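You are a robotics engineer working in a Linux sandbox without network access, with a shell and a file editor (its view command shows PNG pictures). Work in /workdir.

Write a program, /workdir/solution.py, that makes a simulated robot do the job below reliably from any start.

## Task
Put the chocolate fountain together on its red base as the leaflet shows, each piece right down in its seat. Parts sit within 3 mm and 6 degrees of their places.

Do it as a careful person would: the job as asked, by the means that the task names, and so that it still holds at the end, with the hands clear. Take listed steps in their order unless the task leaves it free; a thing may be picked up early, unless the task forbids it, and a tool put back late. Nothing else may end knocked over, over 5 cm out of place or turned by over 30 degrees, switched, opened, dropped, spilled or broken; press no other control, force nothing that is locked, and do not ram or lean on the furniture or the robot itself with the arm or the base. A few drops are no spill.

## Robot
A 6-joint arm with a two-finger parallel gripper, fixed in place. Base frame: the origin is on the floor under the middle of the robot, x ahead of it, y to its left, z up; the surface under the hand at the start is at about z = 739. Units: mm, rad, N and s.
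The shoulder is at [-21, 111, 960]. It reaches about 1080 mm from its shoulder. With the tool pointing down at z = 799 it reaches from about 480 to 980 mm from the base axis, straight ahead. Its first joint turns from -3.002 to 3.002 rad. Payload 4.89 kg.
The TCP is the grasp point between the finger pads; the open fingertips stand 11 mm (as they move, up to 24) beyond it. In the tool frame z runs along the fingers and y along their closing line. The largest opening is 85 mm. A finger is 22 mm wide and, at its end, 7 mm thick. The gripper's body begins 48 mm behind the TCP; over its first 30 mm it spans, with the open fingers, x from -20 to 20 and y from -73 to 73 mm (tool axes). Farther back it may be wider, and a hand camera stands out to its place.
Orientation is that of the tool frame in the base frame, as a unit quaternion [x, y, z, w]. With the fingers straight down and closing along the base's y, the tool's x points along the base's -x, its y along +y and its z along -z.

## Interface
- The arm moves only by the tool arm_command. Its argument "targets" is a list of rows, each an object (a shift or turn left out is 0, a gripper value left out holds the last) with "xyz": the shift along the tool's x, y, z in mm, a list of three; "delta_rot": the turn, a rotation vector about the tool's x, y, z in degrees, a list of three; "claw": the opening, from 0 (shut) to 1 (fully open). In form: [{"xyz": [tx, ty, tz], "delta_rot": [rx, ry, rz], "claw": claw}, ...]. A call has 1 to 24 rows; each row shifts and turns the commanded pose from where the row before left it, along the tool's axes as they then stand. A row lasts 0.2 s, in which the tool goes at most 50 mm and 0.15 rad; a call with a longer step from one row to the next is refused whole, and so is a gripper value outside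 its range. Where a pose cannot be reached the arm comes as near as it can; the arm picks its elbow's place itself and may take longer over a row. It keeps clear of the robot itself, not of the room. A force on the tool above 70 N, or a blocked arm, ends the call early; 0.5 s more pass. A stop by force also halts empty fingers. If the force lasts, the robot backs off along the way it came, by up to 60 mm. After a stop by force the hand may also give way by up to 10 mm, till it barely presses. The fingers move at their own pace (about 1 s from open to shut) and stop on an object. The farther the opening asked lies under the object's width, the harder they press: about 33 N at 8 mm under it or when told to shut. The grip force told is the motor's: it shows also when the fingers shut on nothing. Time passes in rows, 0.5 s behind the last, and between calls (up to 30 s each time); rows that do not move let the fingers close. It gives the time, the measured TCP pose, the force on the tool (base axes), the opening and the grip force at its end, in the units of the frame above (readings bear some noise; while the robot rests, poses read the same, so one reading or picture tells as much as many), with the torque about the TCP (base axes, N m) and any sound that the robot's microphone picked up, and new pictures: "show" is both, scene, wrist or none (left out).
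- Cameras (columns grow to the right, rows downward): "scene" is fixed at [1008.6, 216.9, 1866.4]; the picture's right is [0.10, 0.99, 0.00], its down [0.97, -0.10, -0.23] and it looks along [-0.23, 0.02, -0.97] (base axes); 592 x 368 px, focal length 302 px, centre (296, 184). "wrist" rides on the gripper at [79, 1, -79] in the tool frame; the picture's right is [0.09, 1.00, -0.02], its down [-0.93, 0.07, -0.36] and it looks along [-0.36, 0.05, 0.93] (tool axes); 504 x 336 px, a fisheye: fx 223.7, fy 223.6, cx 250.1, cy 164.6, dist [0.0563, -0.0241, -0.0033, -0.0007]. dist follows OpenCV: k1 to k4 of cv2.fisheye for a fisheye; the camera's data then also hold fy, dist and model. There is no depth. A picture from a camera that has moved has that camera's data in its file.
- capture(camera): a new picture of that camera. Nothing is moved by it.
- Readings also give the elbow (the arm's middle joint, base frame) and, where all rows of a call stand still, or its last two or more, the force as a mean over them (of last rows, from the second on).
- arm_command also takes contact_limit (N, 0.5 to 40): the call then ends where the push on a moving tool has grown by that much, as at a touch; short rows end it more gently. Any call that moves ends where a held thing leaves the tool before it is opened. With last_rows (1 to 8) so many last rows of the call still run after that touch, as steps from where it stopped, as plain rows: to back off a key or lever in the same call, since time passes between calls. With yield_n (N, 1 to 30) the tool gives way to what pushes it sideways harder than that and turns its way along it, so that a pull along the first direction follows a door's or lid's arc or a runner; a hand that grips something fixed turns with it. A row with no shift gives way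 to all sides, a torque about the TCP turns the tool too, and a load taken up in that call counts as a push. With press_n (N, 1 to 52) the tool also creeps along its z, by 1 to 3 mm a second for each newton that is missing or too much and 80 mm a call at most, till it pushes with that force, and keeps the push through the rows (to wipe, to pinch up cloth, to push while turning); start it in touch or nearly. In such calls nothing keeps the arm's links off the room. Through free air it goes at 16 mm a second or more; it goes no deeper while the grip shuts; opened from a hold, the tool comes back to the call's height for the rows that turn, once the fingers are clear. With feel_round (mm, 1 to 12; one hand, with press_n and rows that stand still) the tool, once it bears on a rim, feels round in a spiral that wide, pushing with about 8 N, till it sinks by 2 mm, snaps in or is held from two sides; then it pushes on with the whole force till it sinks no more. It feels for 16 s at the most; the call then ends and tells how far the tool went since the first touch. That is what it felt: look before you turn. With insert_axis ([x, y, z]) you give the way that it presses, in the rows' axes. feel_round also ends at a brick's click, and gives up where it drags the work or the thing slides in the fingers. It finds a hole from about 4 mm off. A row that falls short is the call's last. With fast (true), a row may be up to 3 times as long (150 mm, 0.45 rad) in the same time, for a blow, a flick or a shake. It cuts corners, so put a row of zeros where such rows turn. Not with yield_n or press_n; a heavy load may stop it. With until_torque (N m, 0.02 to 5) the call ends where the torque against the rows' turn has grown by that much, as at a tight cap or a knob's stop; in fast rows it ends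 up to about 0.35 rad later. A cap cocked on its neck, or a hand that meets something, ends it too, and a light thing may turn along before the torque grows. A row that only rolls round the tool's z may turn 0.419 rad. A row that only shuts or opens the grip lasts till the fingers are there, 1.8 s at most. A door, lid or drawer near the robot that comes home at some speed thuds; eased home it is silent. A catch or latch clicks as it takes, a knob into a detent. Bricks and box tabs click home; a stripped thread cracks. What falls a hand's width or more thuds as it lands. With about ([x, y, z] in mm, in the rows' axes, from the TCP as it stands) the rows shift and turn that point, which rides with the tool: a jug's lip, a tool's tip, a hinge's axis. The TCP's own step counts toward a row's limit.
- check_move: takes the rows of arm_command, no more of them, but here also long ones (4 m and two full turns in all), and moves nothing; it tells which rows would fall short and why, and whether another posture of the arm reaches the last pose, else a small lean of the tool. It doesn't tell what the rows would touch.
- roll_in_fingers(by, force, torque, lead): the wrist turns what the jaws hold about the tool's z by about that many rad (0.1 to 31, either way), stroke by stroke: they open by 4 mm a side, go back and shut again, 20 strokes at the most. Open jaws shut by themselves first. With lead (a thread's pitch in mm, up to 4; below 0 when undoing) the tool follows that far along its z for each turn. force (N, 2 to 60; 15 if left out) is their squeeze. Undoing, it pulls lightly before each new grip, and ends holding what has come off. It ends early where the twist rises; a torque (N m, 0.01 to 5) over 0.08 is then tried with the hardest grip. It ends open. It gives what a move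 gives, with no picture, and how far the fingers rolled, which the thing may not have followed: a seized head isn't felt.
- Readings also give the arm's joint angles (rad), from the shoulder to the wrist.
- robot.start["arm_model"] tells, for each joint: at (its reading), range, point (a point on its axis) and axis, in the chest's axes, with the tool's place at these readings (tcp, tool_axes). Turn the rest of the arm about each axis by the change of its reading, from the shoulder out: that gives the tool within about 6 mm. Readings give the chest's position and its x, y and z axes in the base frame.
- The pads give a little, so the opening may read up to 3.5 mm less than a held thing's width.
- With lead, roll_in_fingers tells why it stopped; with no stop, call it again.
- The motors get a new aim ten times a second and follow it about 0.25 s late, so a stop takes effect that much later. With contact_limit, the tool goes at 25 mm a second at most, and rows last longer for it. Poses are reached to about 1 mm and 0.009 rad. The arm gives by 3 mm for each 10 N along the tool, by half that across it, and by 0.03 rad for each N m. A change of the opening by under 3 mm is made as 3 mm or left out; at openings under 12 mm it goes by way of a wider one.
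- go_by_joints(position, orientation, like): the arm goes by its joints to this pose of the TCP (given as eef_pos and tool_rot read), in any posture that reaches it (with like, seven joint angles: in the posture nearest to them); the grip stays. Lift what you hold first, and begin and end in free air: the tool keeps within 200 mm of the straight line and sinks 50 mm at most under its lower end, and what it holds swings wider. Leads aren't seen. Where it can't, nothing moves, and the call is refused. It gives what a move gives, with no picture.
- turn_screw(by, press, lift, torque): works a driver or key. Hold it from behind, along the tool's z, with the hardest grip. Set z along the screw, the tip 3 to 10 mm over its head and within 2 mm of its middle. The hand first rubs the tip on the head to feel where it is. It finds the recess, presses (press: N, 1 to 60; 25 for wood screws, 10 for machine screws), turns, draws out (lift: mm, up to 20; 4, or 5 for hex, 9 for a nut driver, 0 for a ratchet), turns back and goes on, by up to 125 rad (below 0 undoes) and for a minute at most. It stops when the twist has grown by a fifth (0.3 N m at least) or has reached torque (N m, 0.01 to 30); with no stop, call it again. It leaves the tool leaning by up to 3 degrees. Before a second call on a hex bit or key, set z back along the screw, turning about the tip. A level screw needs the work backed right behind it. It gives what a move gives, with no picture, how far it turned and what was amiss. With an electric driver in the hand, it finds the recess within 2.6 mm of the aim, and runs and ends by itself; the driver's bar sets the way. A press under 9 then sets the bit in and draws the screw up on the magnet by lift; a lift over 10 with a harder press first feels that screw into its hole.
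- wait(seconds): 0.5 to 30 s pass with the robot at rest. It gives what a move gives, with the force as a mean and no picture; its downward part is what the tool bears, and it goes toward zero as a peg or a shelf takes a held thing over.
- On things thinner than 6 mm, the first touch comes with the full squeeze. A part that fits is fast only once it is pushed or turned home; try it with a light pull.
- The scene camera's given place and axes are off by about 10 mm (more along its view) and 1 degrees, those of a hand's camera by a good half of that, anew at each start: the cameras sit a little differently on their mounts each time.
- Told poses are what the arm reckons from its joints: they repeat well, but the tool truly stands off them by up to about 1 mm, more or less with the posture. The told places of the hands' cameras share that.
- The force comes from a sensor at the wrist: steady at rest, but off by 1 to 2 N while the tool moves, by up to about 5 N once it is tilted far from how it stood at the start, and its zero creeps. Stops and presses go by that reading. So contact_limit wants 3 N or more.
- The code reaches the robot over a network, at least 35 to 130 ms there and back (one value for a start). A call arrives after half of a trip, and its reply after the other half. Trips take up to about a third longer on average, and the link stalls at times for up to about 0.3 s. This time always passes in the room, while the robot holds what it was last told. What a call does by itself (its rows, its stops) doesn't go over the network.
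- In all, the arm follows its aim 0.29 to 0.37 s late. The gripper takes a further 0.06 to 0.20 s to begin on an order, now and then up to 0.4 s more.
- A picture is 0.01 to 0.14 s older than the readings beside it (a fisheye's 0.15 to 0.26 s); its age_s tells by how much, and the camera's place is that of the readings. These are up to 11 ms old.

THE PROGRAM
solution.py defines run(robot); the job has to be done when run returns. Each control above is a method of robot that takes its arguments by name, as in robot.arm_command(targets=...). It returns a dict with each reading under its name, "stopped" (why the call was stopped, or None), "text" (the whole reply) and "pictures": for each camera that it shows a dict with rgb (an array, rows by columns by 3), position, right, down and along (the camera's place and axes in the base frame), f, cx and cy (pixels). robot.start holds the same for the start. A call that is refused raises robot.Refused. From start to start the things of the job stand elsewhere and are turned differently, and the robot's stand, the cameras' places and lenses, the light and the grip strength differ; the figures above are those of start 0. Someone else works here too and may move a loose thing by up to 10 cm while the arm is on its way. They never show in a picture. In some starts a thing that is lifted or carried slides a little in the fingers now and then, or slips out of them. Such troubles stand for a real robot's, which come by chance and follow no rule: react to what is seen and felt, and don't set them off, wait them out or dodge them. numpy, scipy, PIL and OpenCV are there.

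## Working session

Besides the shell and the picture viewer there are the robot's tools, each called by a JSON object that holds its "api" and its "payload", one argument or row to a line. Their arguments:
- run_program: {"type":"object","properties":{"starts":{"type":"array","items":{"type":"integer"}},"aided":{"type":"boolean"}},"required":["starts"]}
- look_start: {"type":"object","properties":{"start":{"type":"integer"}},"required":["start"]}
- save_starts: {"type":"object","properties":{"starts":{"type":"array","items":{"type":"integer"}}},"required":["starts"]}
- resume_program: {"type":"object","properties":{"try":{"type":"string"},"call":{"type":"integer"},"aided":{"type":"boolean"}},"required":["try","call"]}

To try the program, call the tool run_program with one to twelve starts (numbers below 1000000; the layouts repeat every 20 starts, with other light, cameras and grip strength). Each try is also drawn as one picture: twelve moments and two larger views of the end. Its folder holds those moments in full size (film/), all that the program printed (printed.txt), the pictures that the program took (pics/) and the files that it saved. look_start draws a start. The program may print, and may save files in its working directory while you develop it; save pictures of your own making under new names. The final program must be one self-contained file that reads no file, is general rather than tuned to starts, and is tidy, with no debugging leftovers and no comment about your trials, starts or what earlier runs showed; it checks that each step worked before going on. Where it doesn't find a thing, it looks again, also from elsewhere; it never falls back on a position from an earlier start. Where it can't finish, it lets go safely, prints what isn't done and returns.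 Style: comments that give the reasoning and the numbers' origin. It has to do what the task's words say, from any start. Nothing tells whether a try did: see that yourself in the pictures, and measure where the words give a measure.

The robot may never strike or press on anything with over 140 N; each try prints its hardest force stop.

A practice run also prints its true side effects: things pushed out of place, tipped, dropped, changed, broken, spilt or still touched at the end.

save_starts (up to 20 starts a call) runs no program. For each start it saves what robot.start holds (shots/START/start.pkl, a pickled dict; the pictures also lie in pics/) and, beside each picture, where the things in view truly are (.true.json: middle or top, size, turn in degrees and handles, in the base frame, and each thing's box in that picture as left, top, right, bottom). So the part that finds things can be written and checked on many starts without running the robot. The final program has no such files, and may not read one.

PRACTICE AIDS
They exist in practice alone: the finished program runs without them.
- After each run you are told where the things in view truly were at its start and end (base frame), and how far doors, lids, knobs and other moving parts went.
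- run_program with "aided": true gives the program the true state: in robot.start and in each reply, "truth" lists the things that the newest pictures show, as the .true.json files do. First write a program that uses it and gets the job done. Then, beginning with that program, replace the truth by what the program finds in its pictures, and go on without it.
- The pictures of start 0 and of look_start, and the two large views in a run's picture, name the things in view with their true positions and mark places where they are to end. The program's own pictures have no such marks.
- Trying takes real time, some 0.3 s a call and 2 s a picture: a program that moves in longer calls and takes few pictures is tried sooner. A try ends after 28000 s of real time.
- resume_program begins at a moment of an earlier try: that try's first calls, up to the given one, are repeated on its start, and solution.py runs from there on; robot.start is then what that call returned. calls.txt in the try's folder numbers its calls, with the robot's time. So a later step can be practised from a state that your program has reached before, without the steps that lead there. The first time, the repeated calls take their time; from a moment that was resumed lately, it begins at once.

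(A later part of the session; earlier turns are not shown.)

View /workdir/dev/m1.png

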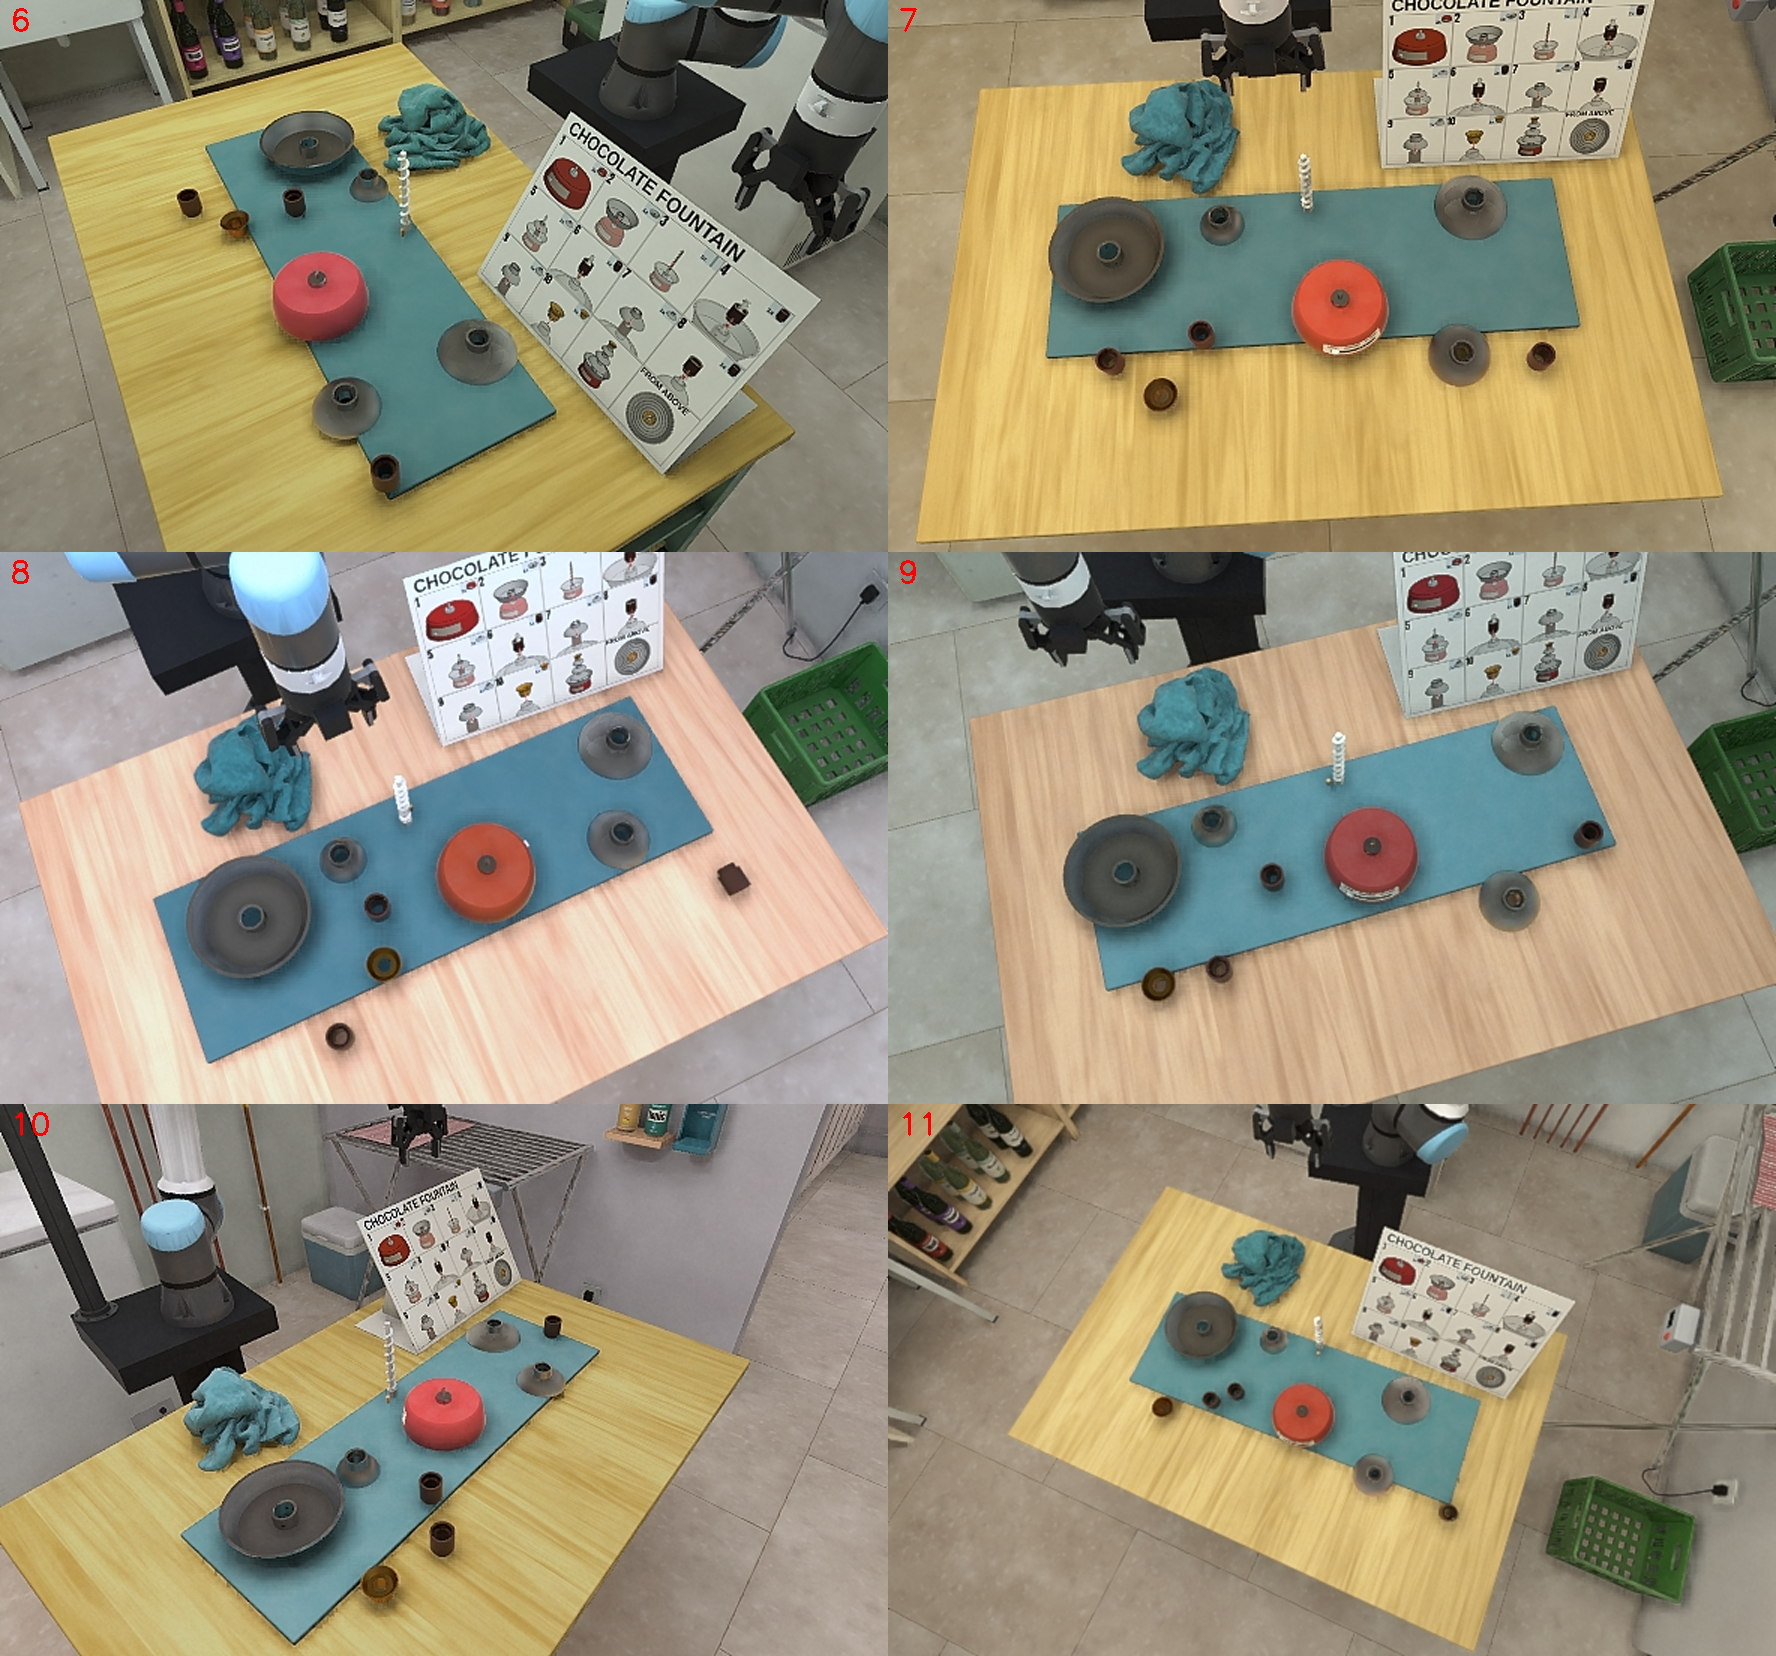

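View /workdir/dev/m2.png

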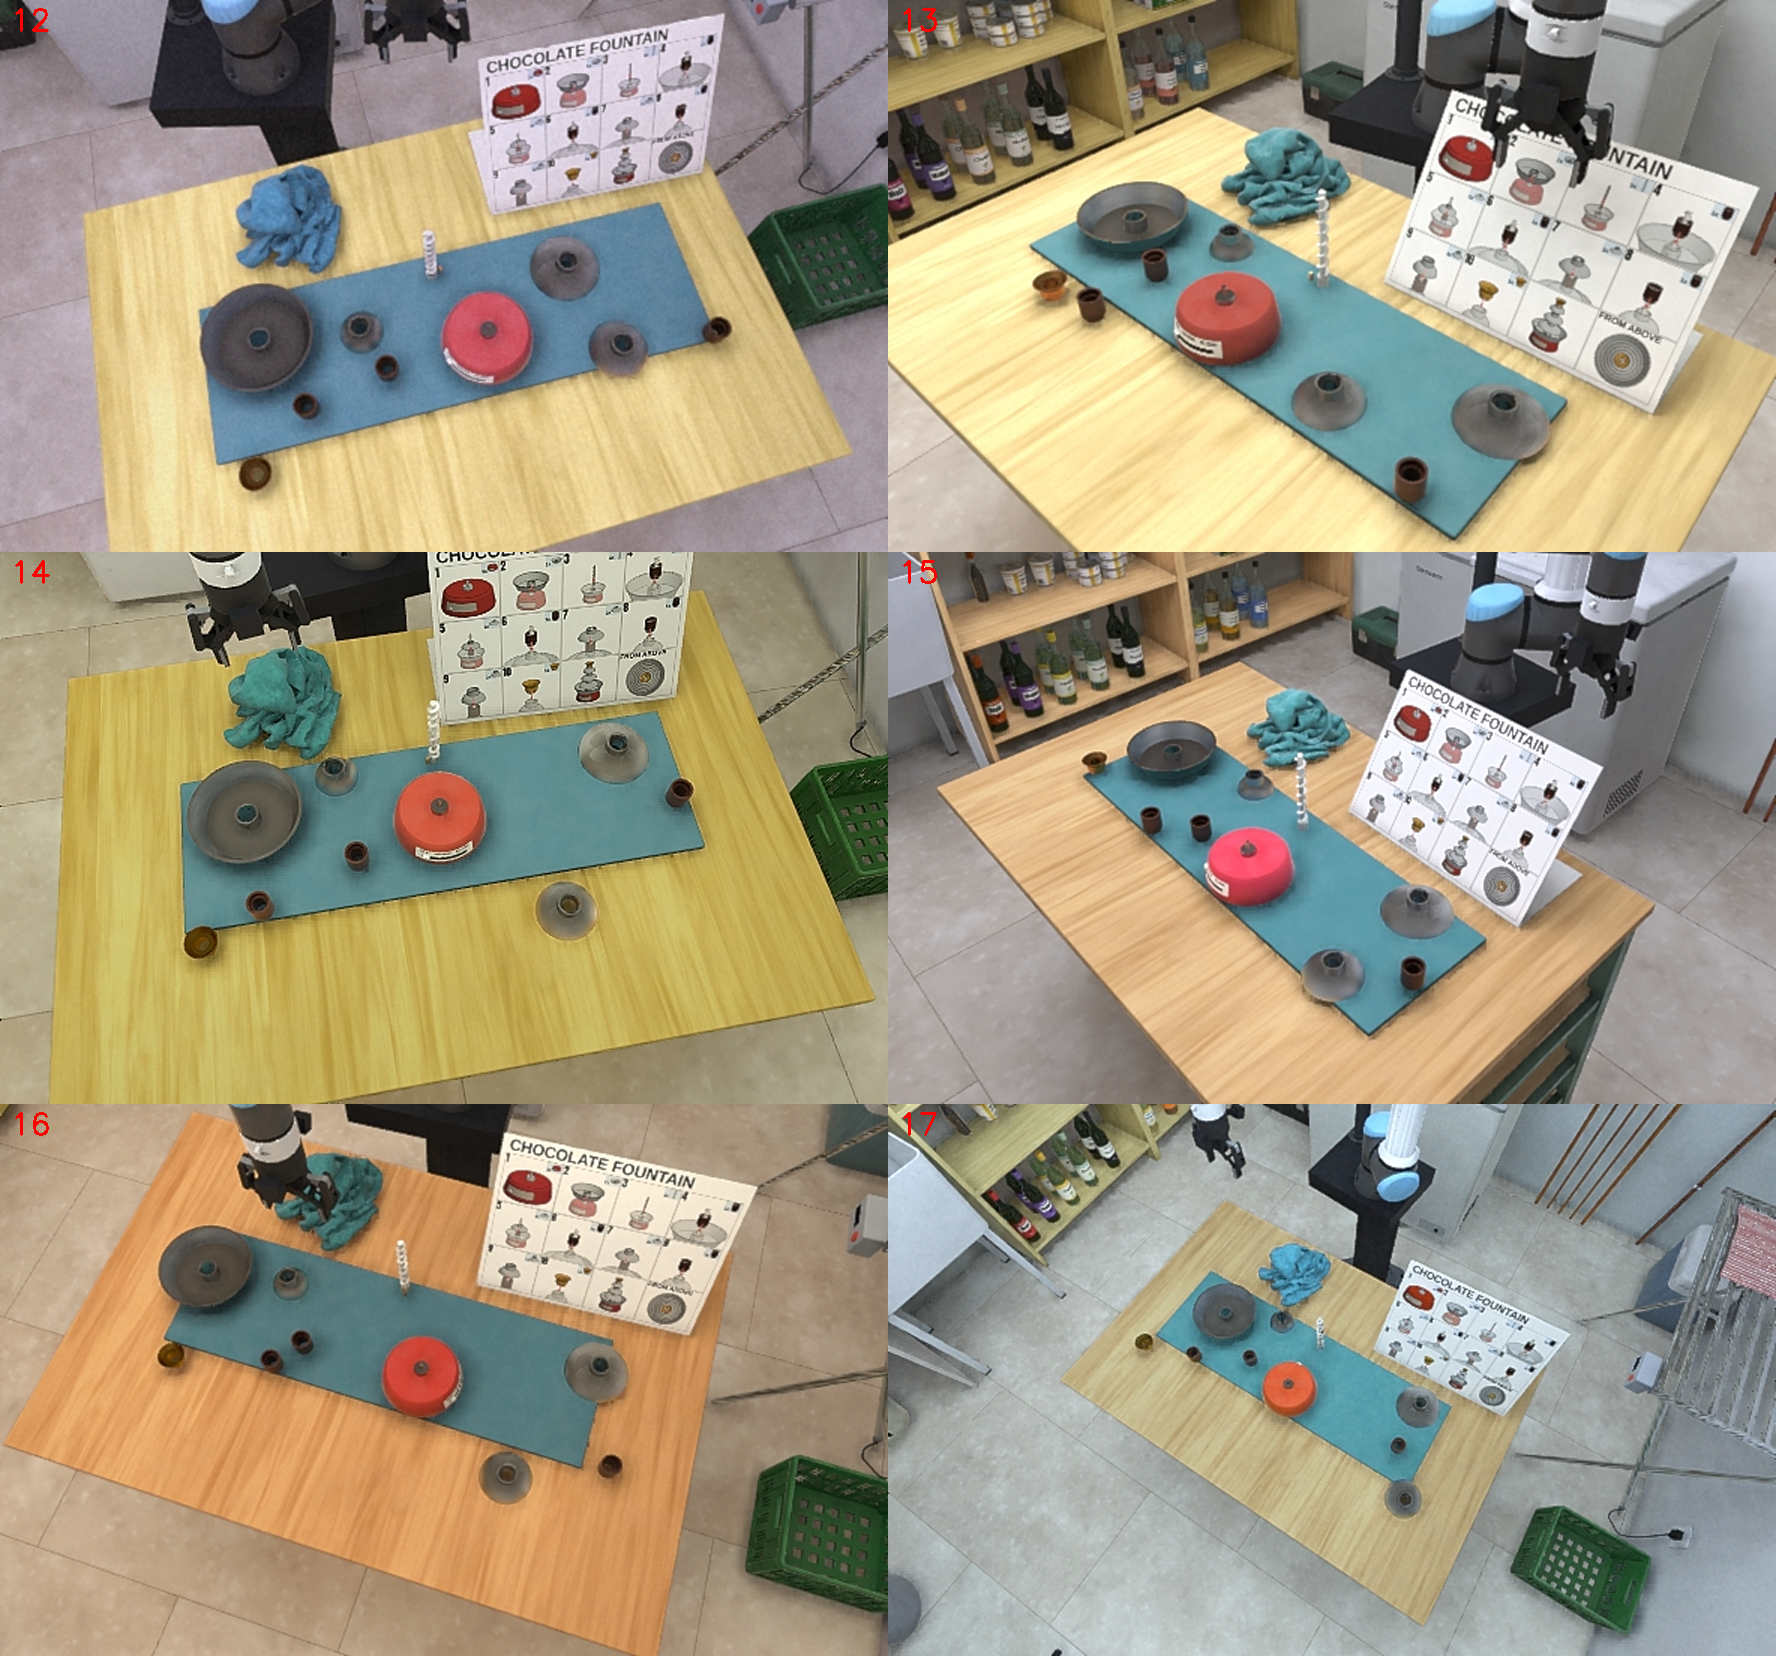

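```bash
cd /workdir; cat > dev/lib0.py <<'EOF'
import numpy as np, cv2, pickle
from scipy.spatial.transform import Rotation as Rot

def unit(v):
    v=np.asarray(v,float); return v/np.linalg.norm(v)

class Arm:
    def __init__(s, robot):
        s.r=robot; s.last=robot.start
        s.p=np.array(robot.start['eef_pos'],float); s.R=Rot.from_quat(robot.start['tool_rot']).as_matrix()
        s.n=0
    def meas(s):
        return np.array(s.last['eef_pos'],float), Rot.from_quat(s.last['tool_rot']).as_matrix()
    def rows(s,p,R,step=45,astep=0.14,p0=None,R0=None):
        p0=s.p if p0 is None else p0; R0=s.R if R0 is None else R0
        rv=Rot.from_matrix(R0.T@R).as_rotvec()
        n=max(1,int(np.ceil(max(np.linalg.norm(p-p0)/step,np.linalg.norm(rv)/astep))))
        out=[]; Rc=R0
        for i in range(n):
            out.append({'xyz':(Rc.T@(p-p0)/n).tolist(),'delta_rot':np.degrees(rv/n).tolist()})
            Rc=Rc@Rot.from_rotvec(rv/n).as_matrix()
        return out
    def go(s,p=None,R=None,step=45,claw=None,**kw):
        p=s.p if p is None else np.asarray(p,float); R=s.R if R is None else R
        rows=s.rows(p,R,step)
        if claw is not None: rows[0]['claw']=claw
        for i in range(0,len(rows),24):
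            s.last=s.r.arm_command(targets=rows[i:i+24],**kw)
            if s.last['stopped']:
                print('STOP',s.last['text']); s.p,s.R=s.meas(); return False
        s.p,s.R=p,R
        m,Rm=s.meas()
        print('go',p.round(1),'err',(m-p).round(2),np.degrees(Rot.from_matrix(Rm@R.T).as_rotvec()).round(2),'F',s.last['ft_force'],'w',s.last['grip_width'],'t',s.last['time'])
        return True
    def snap(s,name):
        c=s.r.capture(camera='wrist')
        d=dict(c['pictures']['wrist']); d['eef']=s.last['eef_pos']; d['rot']=s.last['tool_rot']; d['truth']=c.get('truth')
        pickle.dump(d,open(f'cap_{name}.pkl','wb'))
        return d

def frame(z,x):
    z=unit(z); x=np.asarray(x,float); x=unit(x-z*(x@z)); return np.column_stack([x,np.cross(z,x),z])
def down(az,tilt=0):
    # tool leaning so that its z points outwards along az by tilt; camera on the robot's side
    d=np.array([np.cos(az),np.sin(az),0])
    return frame(d*np.sin(tilt)+np.array([0,0,-np.cos(tilt)]),-d+np.array([0,0,-1e-3]))
EOF
cat > dev/e1.py <<'EOF'
def run(robot):
    a=Arm(robot)
    T=robot.start['truth']
    print(T)
    get=lambda n:[t for t in T if t['name']==n]
    w=robot.start['pictures']['wrist']
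    cp=a.R.T@(w['position']-a.p); ca=a.R.T@w['along']
    def view(target,R,dist,name):
        p=np.array(target)-R@ca*dist-R@cp
        print(name, robot.check_move(targets=a.rows(p,R,1000,3))['text'])
        a.go(p,R); a.r.wait(seconds=0.5); a.snap(name)
    leaf=get('chocolate fountain leaflet')[0]['centre']
    a.go([a.p[0],a.p[1],1120]); a.go([700,400,1120])
    a.go(R=down(np.radians(90))); a.go(R=down(np.radians(178)))
    print(a.last['text'])
    R=down(np.radians(178),np.radians(35))
    view([leaf[0]+30,leaf[1],880],R,280,'leaf')
    for k,(dy,dz) in enumerate([(-110,50),(110,50),(110,-40),(-110,-40)]):
        view([leaf[0]+30-dz*0.4+dy*0.07,leaf[1]+dy,880+dz],R,175,'leaf%d'%k)
    a.go([700,400,1050],down(np.radians(178)))
    a.go(R=down(np.radians(90))); a.go(R=down(0))
    for n,nm,d in [('fountain motor base','base',190),('medium fountain tier','M',170),('column piece','col',160),('fountain crown','crown',160),('fountain basin','basin',190)]:
        c=np.array(get(n)[0]['centre'])
        a.go([c[0],c[1],1020],down(0))
        view(c,down(0),d,nm+'_a')
        a.go([c[0],c[1],1020],down(0))
    c=np.array(get('fountain auger')[0]['centre'])
    R=down(np.radians(-90),np.radians(45))
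    a.go([c[0]+20,c[1]+120,1020],R)
    view(c+[0,0,55],R,150,'auger_top')
    view(c+[0,0,0],R,170,'auger_mid')
    view(c+[0,0,-10],R,150,'auger_low')
    a.go([c[0]+20,c[1]+120,1020],R)
EOF
cat dev/lib0.py dev/e1.py > solution.py
```

```text
(no output)
```

{"api": "run_program", "payload": {
  "starts": [1],
  "aided": true
}}

```text
start 1: the program ran to its end; ended at 76 s after 71 calls; force stops 0; side effects: none; picture: runs/004_start1/film.png
truly, at the start (base frame, mm): fountain motor base middle [754.0, 208.0, 796.0], turned -164.0 degrees; fountain basin middle [666.0, -197.0, 774.0], turned 28.0 degrees; fountain auger middle [581.0, 118.0, 839.0], turned 78.0 degrees; column piece middle [729.0, 26.0, 776.0], turned -145.0 degrees; large fountain tier middle [603.0, 415.0, 773.0], turned 118.0 degrees; column piece middle [870.0, 479.0, 764.0], turned -118.0 degrees; medium fountain tier middle [831.0, 328.0, 773.0], turned 63.0 degrees; column piece middle [794.0, -85.0, 776.0], turned 136.0 degrees; small fountain tier middle [588.0, -22.0, 773.0], turned -28.0 degrees; fountain crown middle [806.0, -253.0, 770.0], turned -116.0 degrees; chocolate fountain leaflet middle [427.0, 468.0, 875.0], turned 86.0 degrees
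truly, at the end (base frame, mm): fountain motor base middle [754.0, 208.0, 796.0], turned -164.0 degrees; fountain basin middle [666.0, -197.0, 774.0], turned 28.0 degrees; fountain auger middle [581.0, 118.0, 839.0], turned 78.0 degrees; column piece middle [729.0, 26.0, 776.0], turned -145.0 degrees; large fountain tier middle [603.0, 415.0, 773.0], turned 118.0 degrees; column piece middle [870.0, 479.0, 764.0], turned -118.0 degrees; medium fountain tier middle [831.0, 328.0, 773.0], turned 63.0 degrees; column piece middle [794.0, -85.0, 776.0], turned 136.0 degrees; small fountain tier middle [588.0, -22.0, 773.0], turned -28.0 degrees; fountain crown middle [806.0, -253.0, 770.0], turned -116.0 degrees; teal parts board middle [696.0, 107.0, 756.0], turned 89.0 degrees; chocolate fountain leaflet middle [427.0, 468.0, 875.0], turned 86.0 degrees
truly, parts that move: heated airer key slides from 0 (shut) to 2 (open) mm: -0 at the start, -0 to -0 on the way, -0 at the end
 700.  400. 1050.] err [-0.3  0.4  0.1] [-0.11  0.12  0.17] F [0.1, 0.0, 0.1] w 85.2 t 26.5
go [ 700.  400. 1050.] err [-0.2  0.  -0.1] [ 0.    0.16 -0.08] F [-0.2, -0.2, -0.1] w 85.2 t 29.5
go [ 700.  400. 1050.] err [-0.4  0.1 -0.2] [ 0.    0.11 -0.11] F [0.3, -0.2, 0.5] w 85.2 t 32.6
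go [ 754.  208. 1020.] err [-0.2 -0.4  0.4] [ 0.11  0.11 -0.11] F [0.3, -0.3, 0.4] w 85.2 t 34.4
base_a every row is in reach
go [757.  198.5 890.2] err [-0.15 -0.28 -0.15] [ 0.    0.11 -0.11] F [0.1, 0.1, 0.3] w 85.2 t 35.8
go [ 754.  208. 1020.] err [-0.8 -0.3  0.9] [ 0.    0.   -0.11] F [0.0, 0.3, 0.2] w 85.2 t 38.3
go [ 831.  328. 1020.] err [-0.6  0.   0.5] [-0.11  0.11 -0.11] F [0.0, -0.1, 0.3] w 85.2 t 39.9
M_a every row is in reach
go [842.5 319.2 849.2] err [-0.59 -0.04  0.32] [ 0.    0.11 -0.11] F [0.4, 0.1, 0.5] w 85.2 t 41.5
go [ 831.  328. 1020.] err [-0.5 -0.4  0.6] [ 0.    0.   -0.11] F [-0.1, -0.1, -0.1] w 85.2 t 44.2
go [ 729.   26. 1020.] err [-1.5 -0.8 -0.1] [ 0.11  0.   -0.11] F [0.3, -0.1, 0.3] w 85.2 t 46.6
col_a every row is in reach
go [744.8  17.6 843.1] err [-1.76 -0.52  0.66] [ 0.    0.11 -0.11] F [0.2, 0.0, 0.4] w 85.2 t 48.2
go [ 729.   26. 1020.] err [-1.6 -0.2  0.8] [ 0.    0.   -0.11] F [0.3, 0.3, -0.2] w 85.2 t 50.9
go [ 806. -253. 1020.] err [-1.6 -1.6  0.1] [ 0.11  0.11 -0.11] F [0.3, 0.0, -0.1] w 85.2 t 53.1
crown_a every row is in reach
go [ 821.8 -261.4  837.1] err [-0.86 -1.02  0.56] [ 0.    0.11 -0.11] F [0.2, -0.6, 0.7] w 85.2 t 54.9
go [ 806. -253. 1020.] err [-1.5 -0.7  0.9] [ 0.    0.   -0.11] F [0.4, -0.3, -0.2] w 85.2 t 57.8
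go [ 666. -197. 1020.] err [-1.8 -0.9  0. ] [-0.11 -0.11 -0.11] F [0.4, -0.3, 0.1] w 85.2 t 59.4
basin_a every row is in reach
go [ 669.  -206.5  868.2] err [-1.45 -0.68  0.15] [ 0.    0.11 -0.11] F [0.2, -0.3, 0.7] w 85.2 t 61.0
go [ 666. -197. 1020.] err [-1.5 -0.7  0.3] [-0.11  0.   -0.11] F [0.1, -0.1, 0.1] w 85.2 t 63.7
go [ 601.  238. 1020.] err [-1.6 -0.6  0.4] [-0.44 -0.09  0.21] F [2.6, -0.7, -1.2] w 85.2 t 67.1
auger_top every row is in reach
go [573.  144.9 949.3] err [-1.   -1.22  0.34] [-0.23 -0.09  0.21] F [2.5, -0.5, -0.8] w 85.2 t 68.5
auger_mid every row is in reach
go [572.2 163.7 901. ] err [-1.74 -0.84  0.41] [-0.41  0.03  0.07] F [2.8, -0.6, -0.7] w 85.2 t 70.9
auger_low every row is in reach
go [573.  144.9 884.3] err [-1.8  -1.22  0.14] [-0.33 -0.04  0.11] F [2.6, 0.0, -0.6] w 85.2 t 73.1
go [ 601.  238. 1020.] err [-1.4 -0.5  0.4] [-0.23 -0.09  0.21] F [2.4, -0.2, -1.1] w 85.2 t 75.9
```

```bash
cd /workdir; ls runs/004_start1 runs/004_start1/*/ | head -80; head -c 600 runs/004_start1/printed.txt; grep -v '^go' runs/004_start1/printed.txt | tail -n +2 | head -30; cat > dev/mont.py <<'EOF'
import sys,pickle,cv2,numpy as np
def mont(ims,cols,out):
    h=max(i.shape[0] for i in ims); w=max(i.shape[1] for i in ims)
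    ims=[cv2.copyMakeBorder(i,0,h-i.shape[0],0,w-i.shape[1],cv2.BORDER_CONSTANT) for i in ims]
    while len(ims)%cols: ims.append(np.zeros_like(ims[0]))
    cv2.imwrite(out,np.vstack([np.hstack(ims[k:k+cols]) for k in range(0,len(ims),cols)]))
if __name__=='__main__':
    d=sys.argv[1]; sc=float(sys.argv[2]); cols=int(sys.argv[3]); ims=[]
    for n in sys.argv[4:]:
        im=pickle.load(open(f'{d}/cap_{n}.pkl','rb'))['rgb'][:,:,::-1]
        im=cv2.resize(im,None,fx=sc,fy=sc,interpolation=cv2.INTER_CUBIC); cv2.putText(im,n,(5,20),0,0.7,(0,0,255),2); ims.append(im)
    mont(ims,cols,'dev/a.png')
EOF
python3 dev/mont.py runs/004_start1 1.8 2 leaf0 leaf1 leaf3 leaf2
```

```text
runs/004_start1:
calls.txt
cap_M_a.pkl
cap_auger_low.pkl
cap_auger_mid.pkl
cap_auger_top.pkl
cap_base_a.pkl
cap_basin_a.pkl
cap_col_a.pkl
cap_crown_a.pkl
cap_leaf.pkl
cap_leaf0.pkl
cap_leaf1.pkl
cap_leaf2.pkl
cap_leaf3.pkl
film
film.png
pics
printed.txt
solution.py

runs/004_start1/film/:
00_0s.png
01_7s.png
02_13s.png
03_24s.png
04_33s.png
05_38s.png
06_44s.png
07_49s.png
08_55s.png
09_67s.png
10_72s.png
11_76s.png

runs/004_start1/pics/:
000_scene.json
000_scene.png
000_wrist.json
000_wrist.png
010_wrist.json
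010_wrist.png
014_wrist.json
014_wrist.png
019_wrist.json
019_wrist.png
023_wrist.json
023_wrist.png
028_wrist.json
028_wrist.png
037_wrist.json
037_wrist.png
044_wrist.json
044_wrist.png
052_wrist.json
052_wrist.png
059_wrist.json
059_wrist.png
066_wrist.json
066_wrist.png
073_wrist.json
073_wrist.png
077_wrist.json
077_wrist.png
082_wrist.json
082_wrist.png
[{'name': 'fountain motor base', 'centre': [754.0, 208.0, 796.0], 'size': [155.0, 155.0, 83.0], 'yaw': -164.0, 'tilt': 0, 'foot_top_z': [754.0, 838.0]}, {'name': 'fountain basin', 'centre': [666.0, -197.0, 774.0], 'size': [184.0, 184.0, 39.0], 'yaw': 28.0, 'tilt': 0, 'foot_top_z': [754.0, 793.0]}, {'name': 'fountain auger', 'centre': [581.0, 118.0, 839.0], 'size': [19.0, 19.0, 170.0], 'yaw': 78.0, 'tilt': 0, 'foot_top_z': [754.0, 925.0]}, {'name': 'column piece', 'centre': [729.0, 26.0, 776.0], 'size': [38.0, 38.0, 43.0], 'yaw': -145.0, 'tilt': 0, 'foot_top_z': [754.0, 797.0]}, {'name': 'largetime: 9.9
eef_pos: [699.5, 399.6, 1120.2]
tool_rot: [1.0, -0.018, 0.0, 0.002]
ft_force: [0.3, 0.0, 0.1]
torque: [-0.01, 0.04, 0.0]
grip_width: 85.2
finger_force: 0.0
joint angles: [0.38, 0.646, 0.0, 0.764, 1.408, 1.573, -2.724]
elbow: [294.9, 100.8, 1299.0]
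joints allow a turn about the tool's z of: [5.76, -0.175]
chest position: [0.0, 0.1, 960.1]
chest axes: [[1.0, 0.0, 0.0], [0.0, 1.0, 0.0], [0.0, 0.0, 1.0]]
leaf every row is in reach
leaf0 every row is in reach
leaf1 every row is in reach
leaf2 every row is in reach
leaf3 every row is in reach
base_a every row is in reach
M_a every row is in reach
col_a every row is in reach
crown_a every row is in reach
basin_a every row is in reach
auger_top every row is in reach
auger_mid every row is in reach
auger_low every row is in reach
```

View /workdir/dev/a.png

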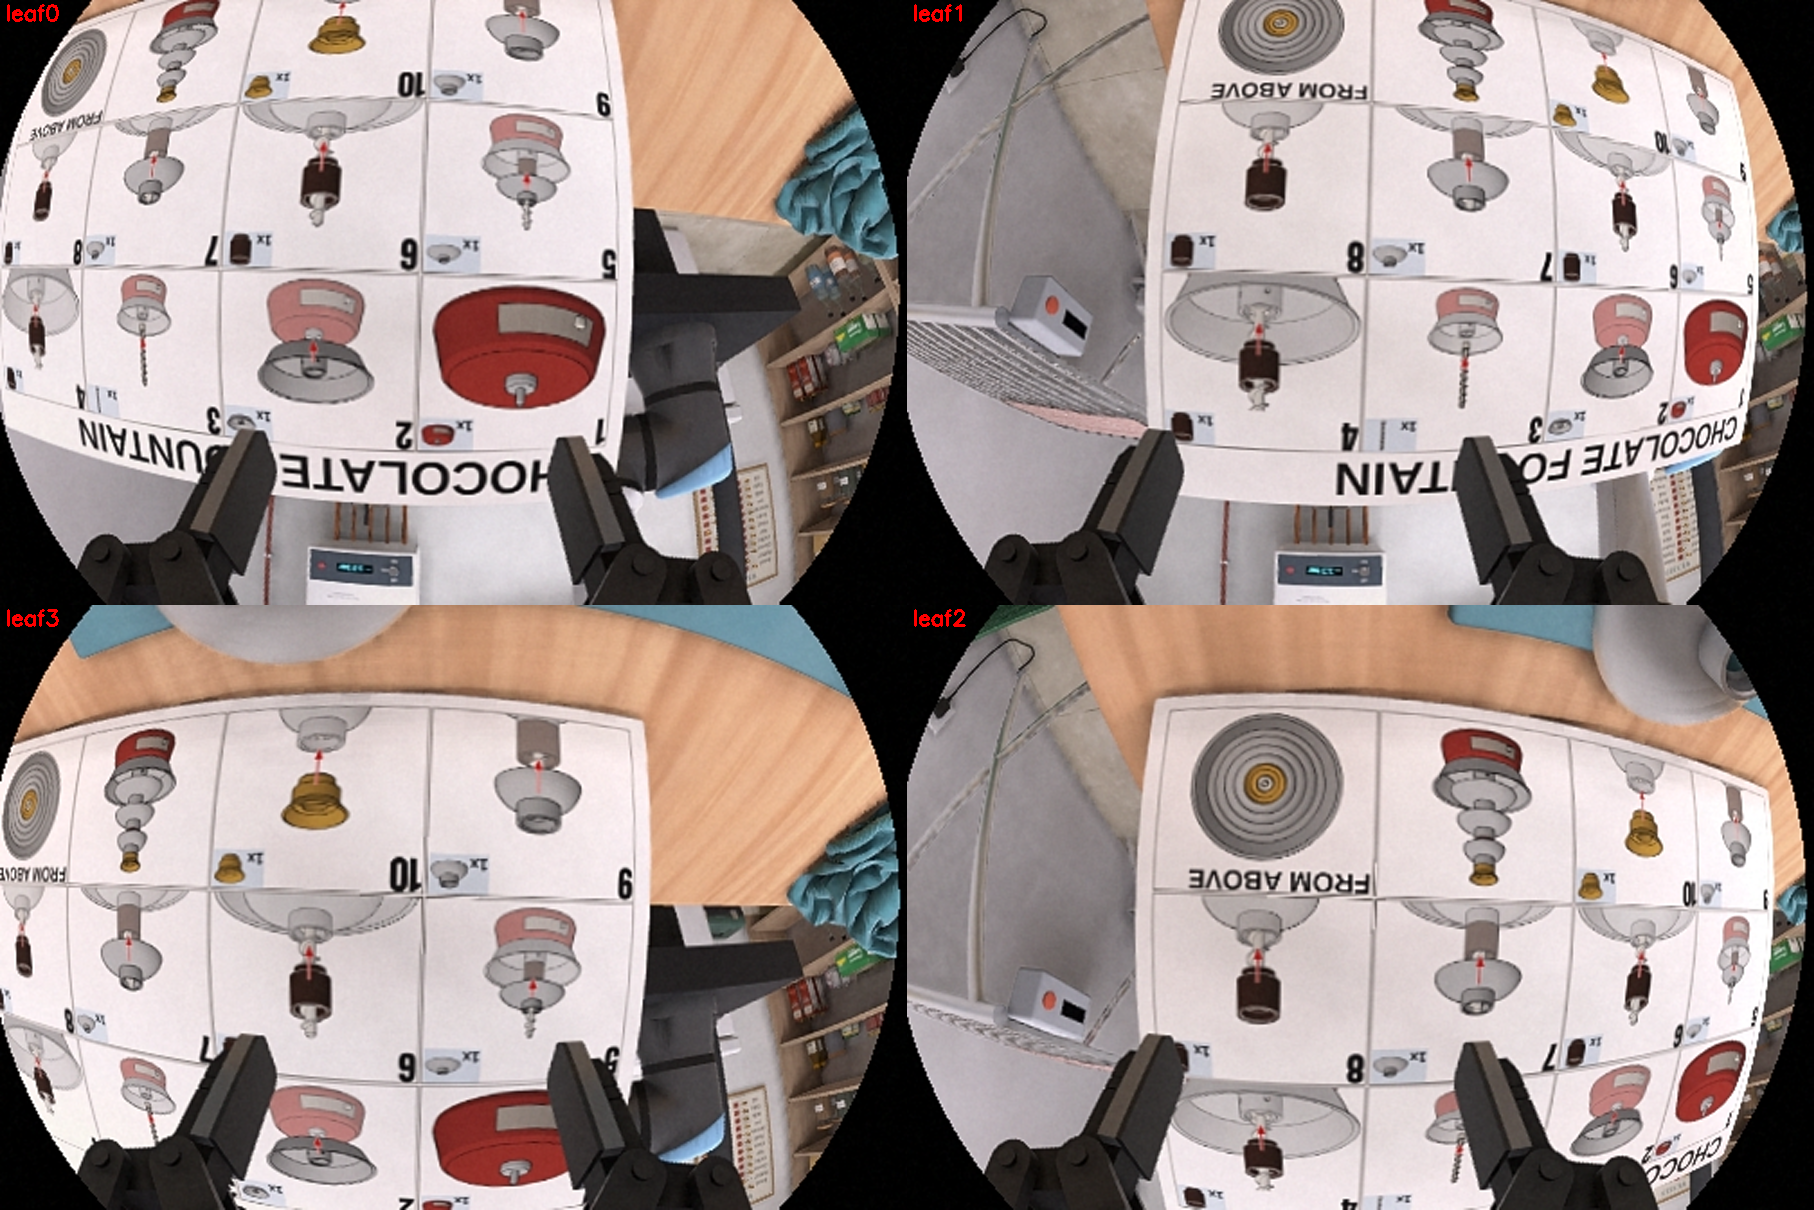

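```bash
cd /workdir; python3 dev/mont.py runs/004_start1 1.7 2 base_a M_a col_a crown_a; cp dev/a.png dev/b.png;  python3 dev/mont.py runs/004_start1 1.7 2 basin_a auger_top auger_mid auger_low
```

```text
(no output)
```

View /workdir/dev/b.png

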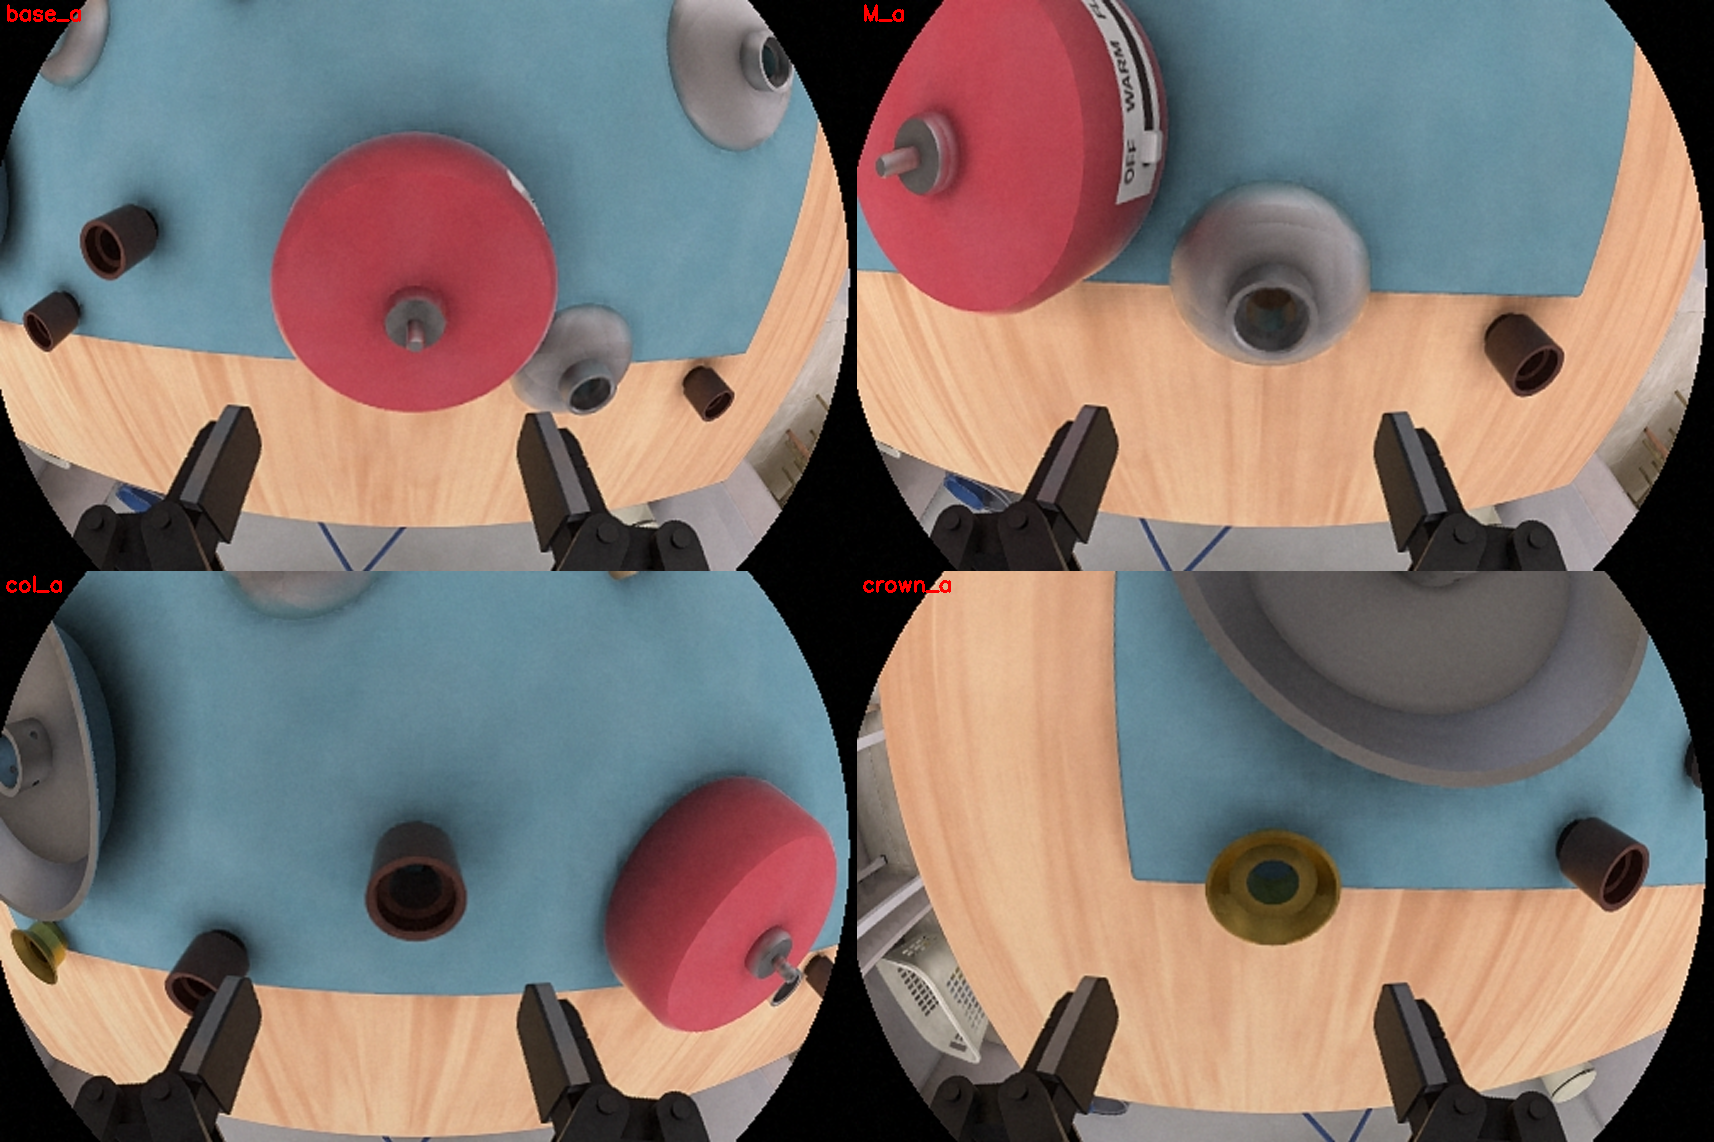

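View /workdir/dev/a.png

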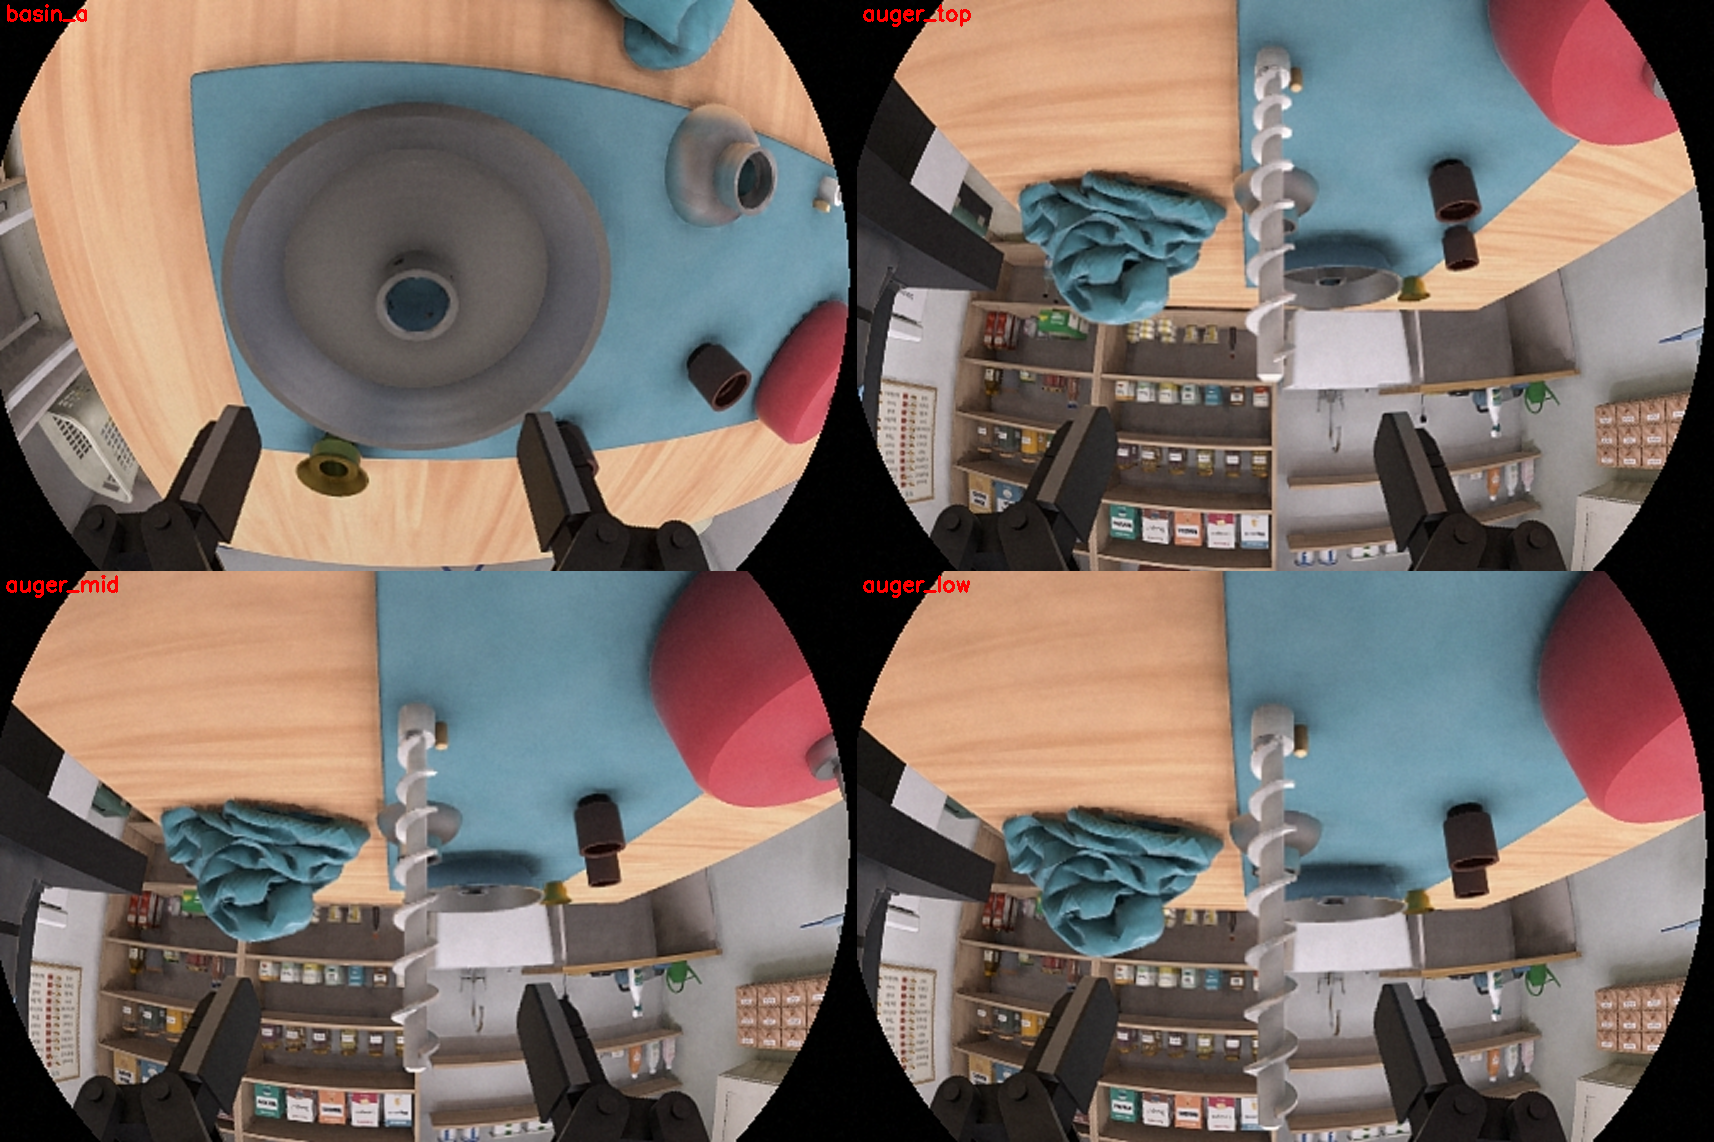

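```bash
cd /workdir; python3 -c "
import cv2
im=cv2.imread('runs/004_start1/film.png'); print(im.shape)
im=cv2.imread('runs/004_start1/film/10_72s.png'); print(im.shape)
"; head -12 runs/004_start1/calls.txt | cut -c1-200; pip list 2>/dev/null | head -40; which gcc g++ cc
```

```text
(1000, 1280, 3)
(400, 640, 3)
1 1.3 s arm_command
2 3.9 s arm_command
3 7.0 s arm_command
4 9.9 s arm_command
5 10.0 s check_move
6 11.8 s arm_command
7 12.9 s wait
8 13.0 s capture
9 13.1 s check_move
10 14.6 s arm_command
11 15.7 s wait
12 15.8 s capturewhich: no gcc in (/usr/local/sbin:/usr/local/bin:/usr/sbin:/usr/bin:/sbin:/bin)
which: no g++ in (/usr/local/sbin:/usr/local/bin:/usr/sbin:/usr/bin:/sbin:/bin)
which: no cc in (/usr/local/sbin:/usr/local/bin:/usr/sbin:/usr/bin:/sbin:/bin)
```

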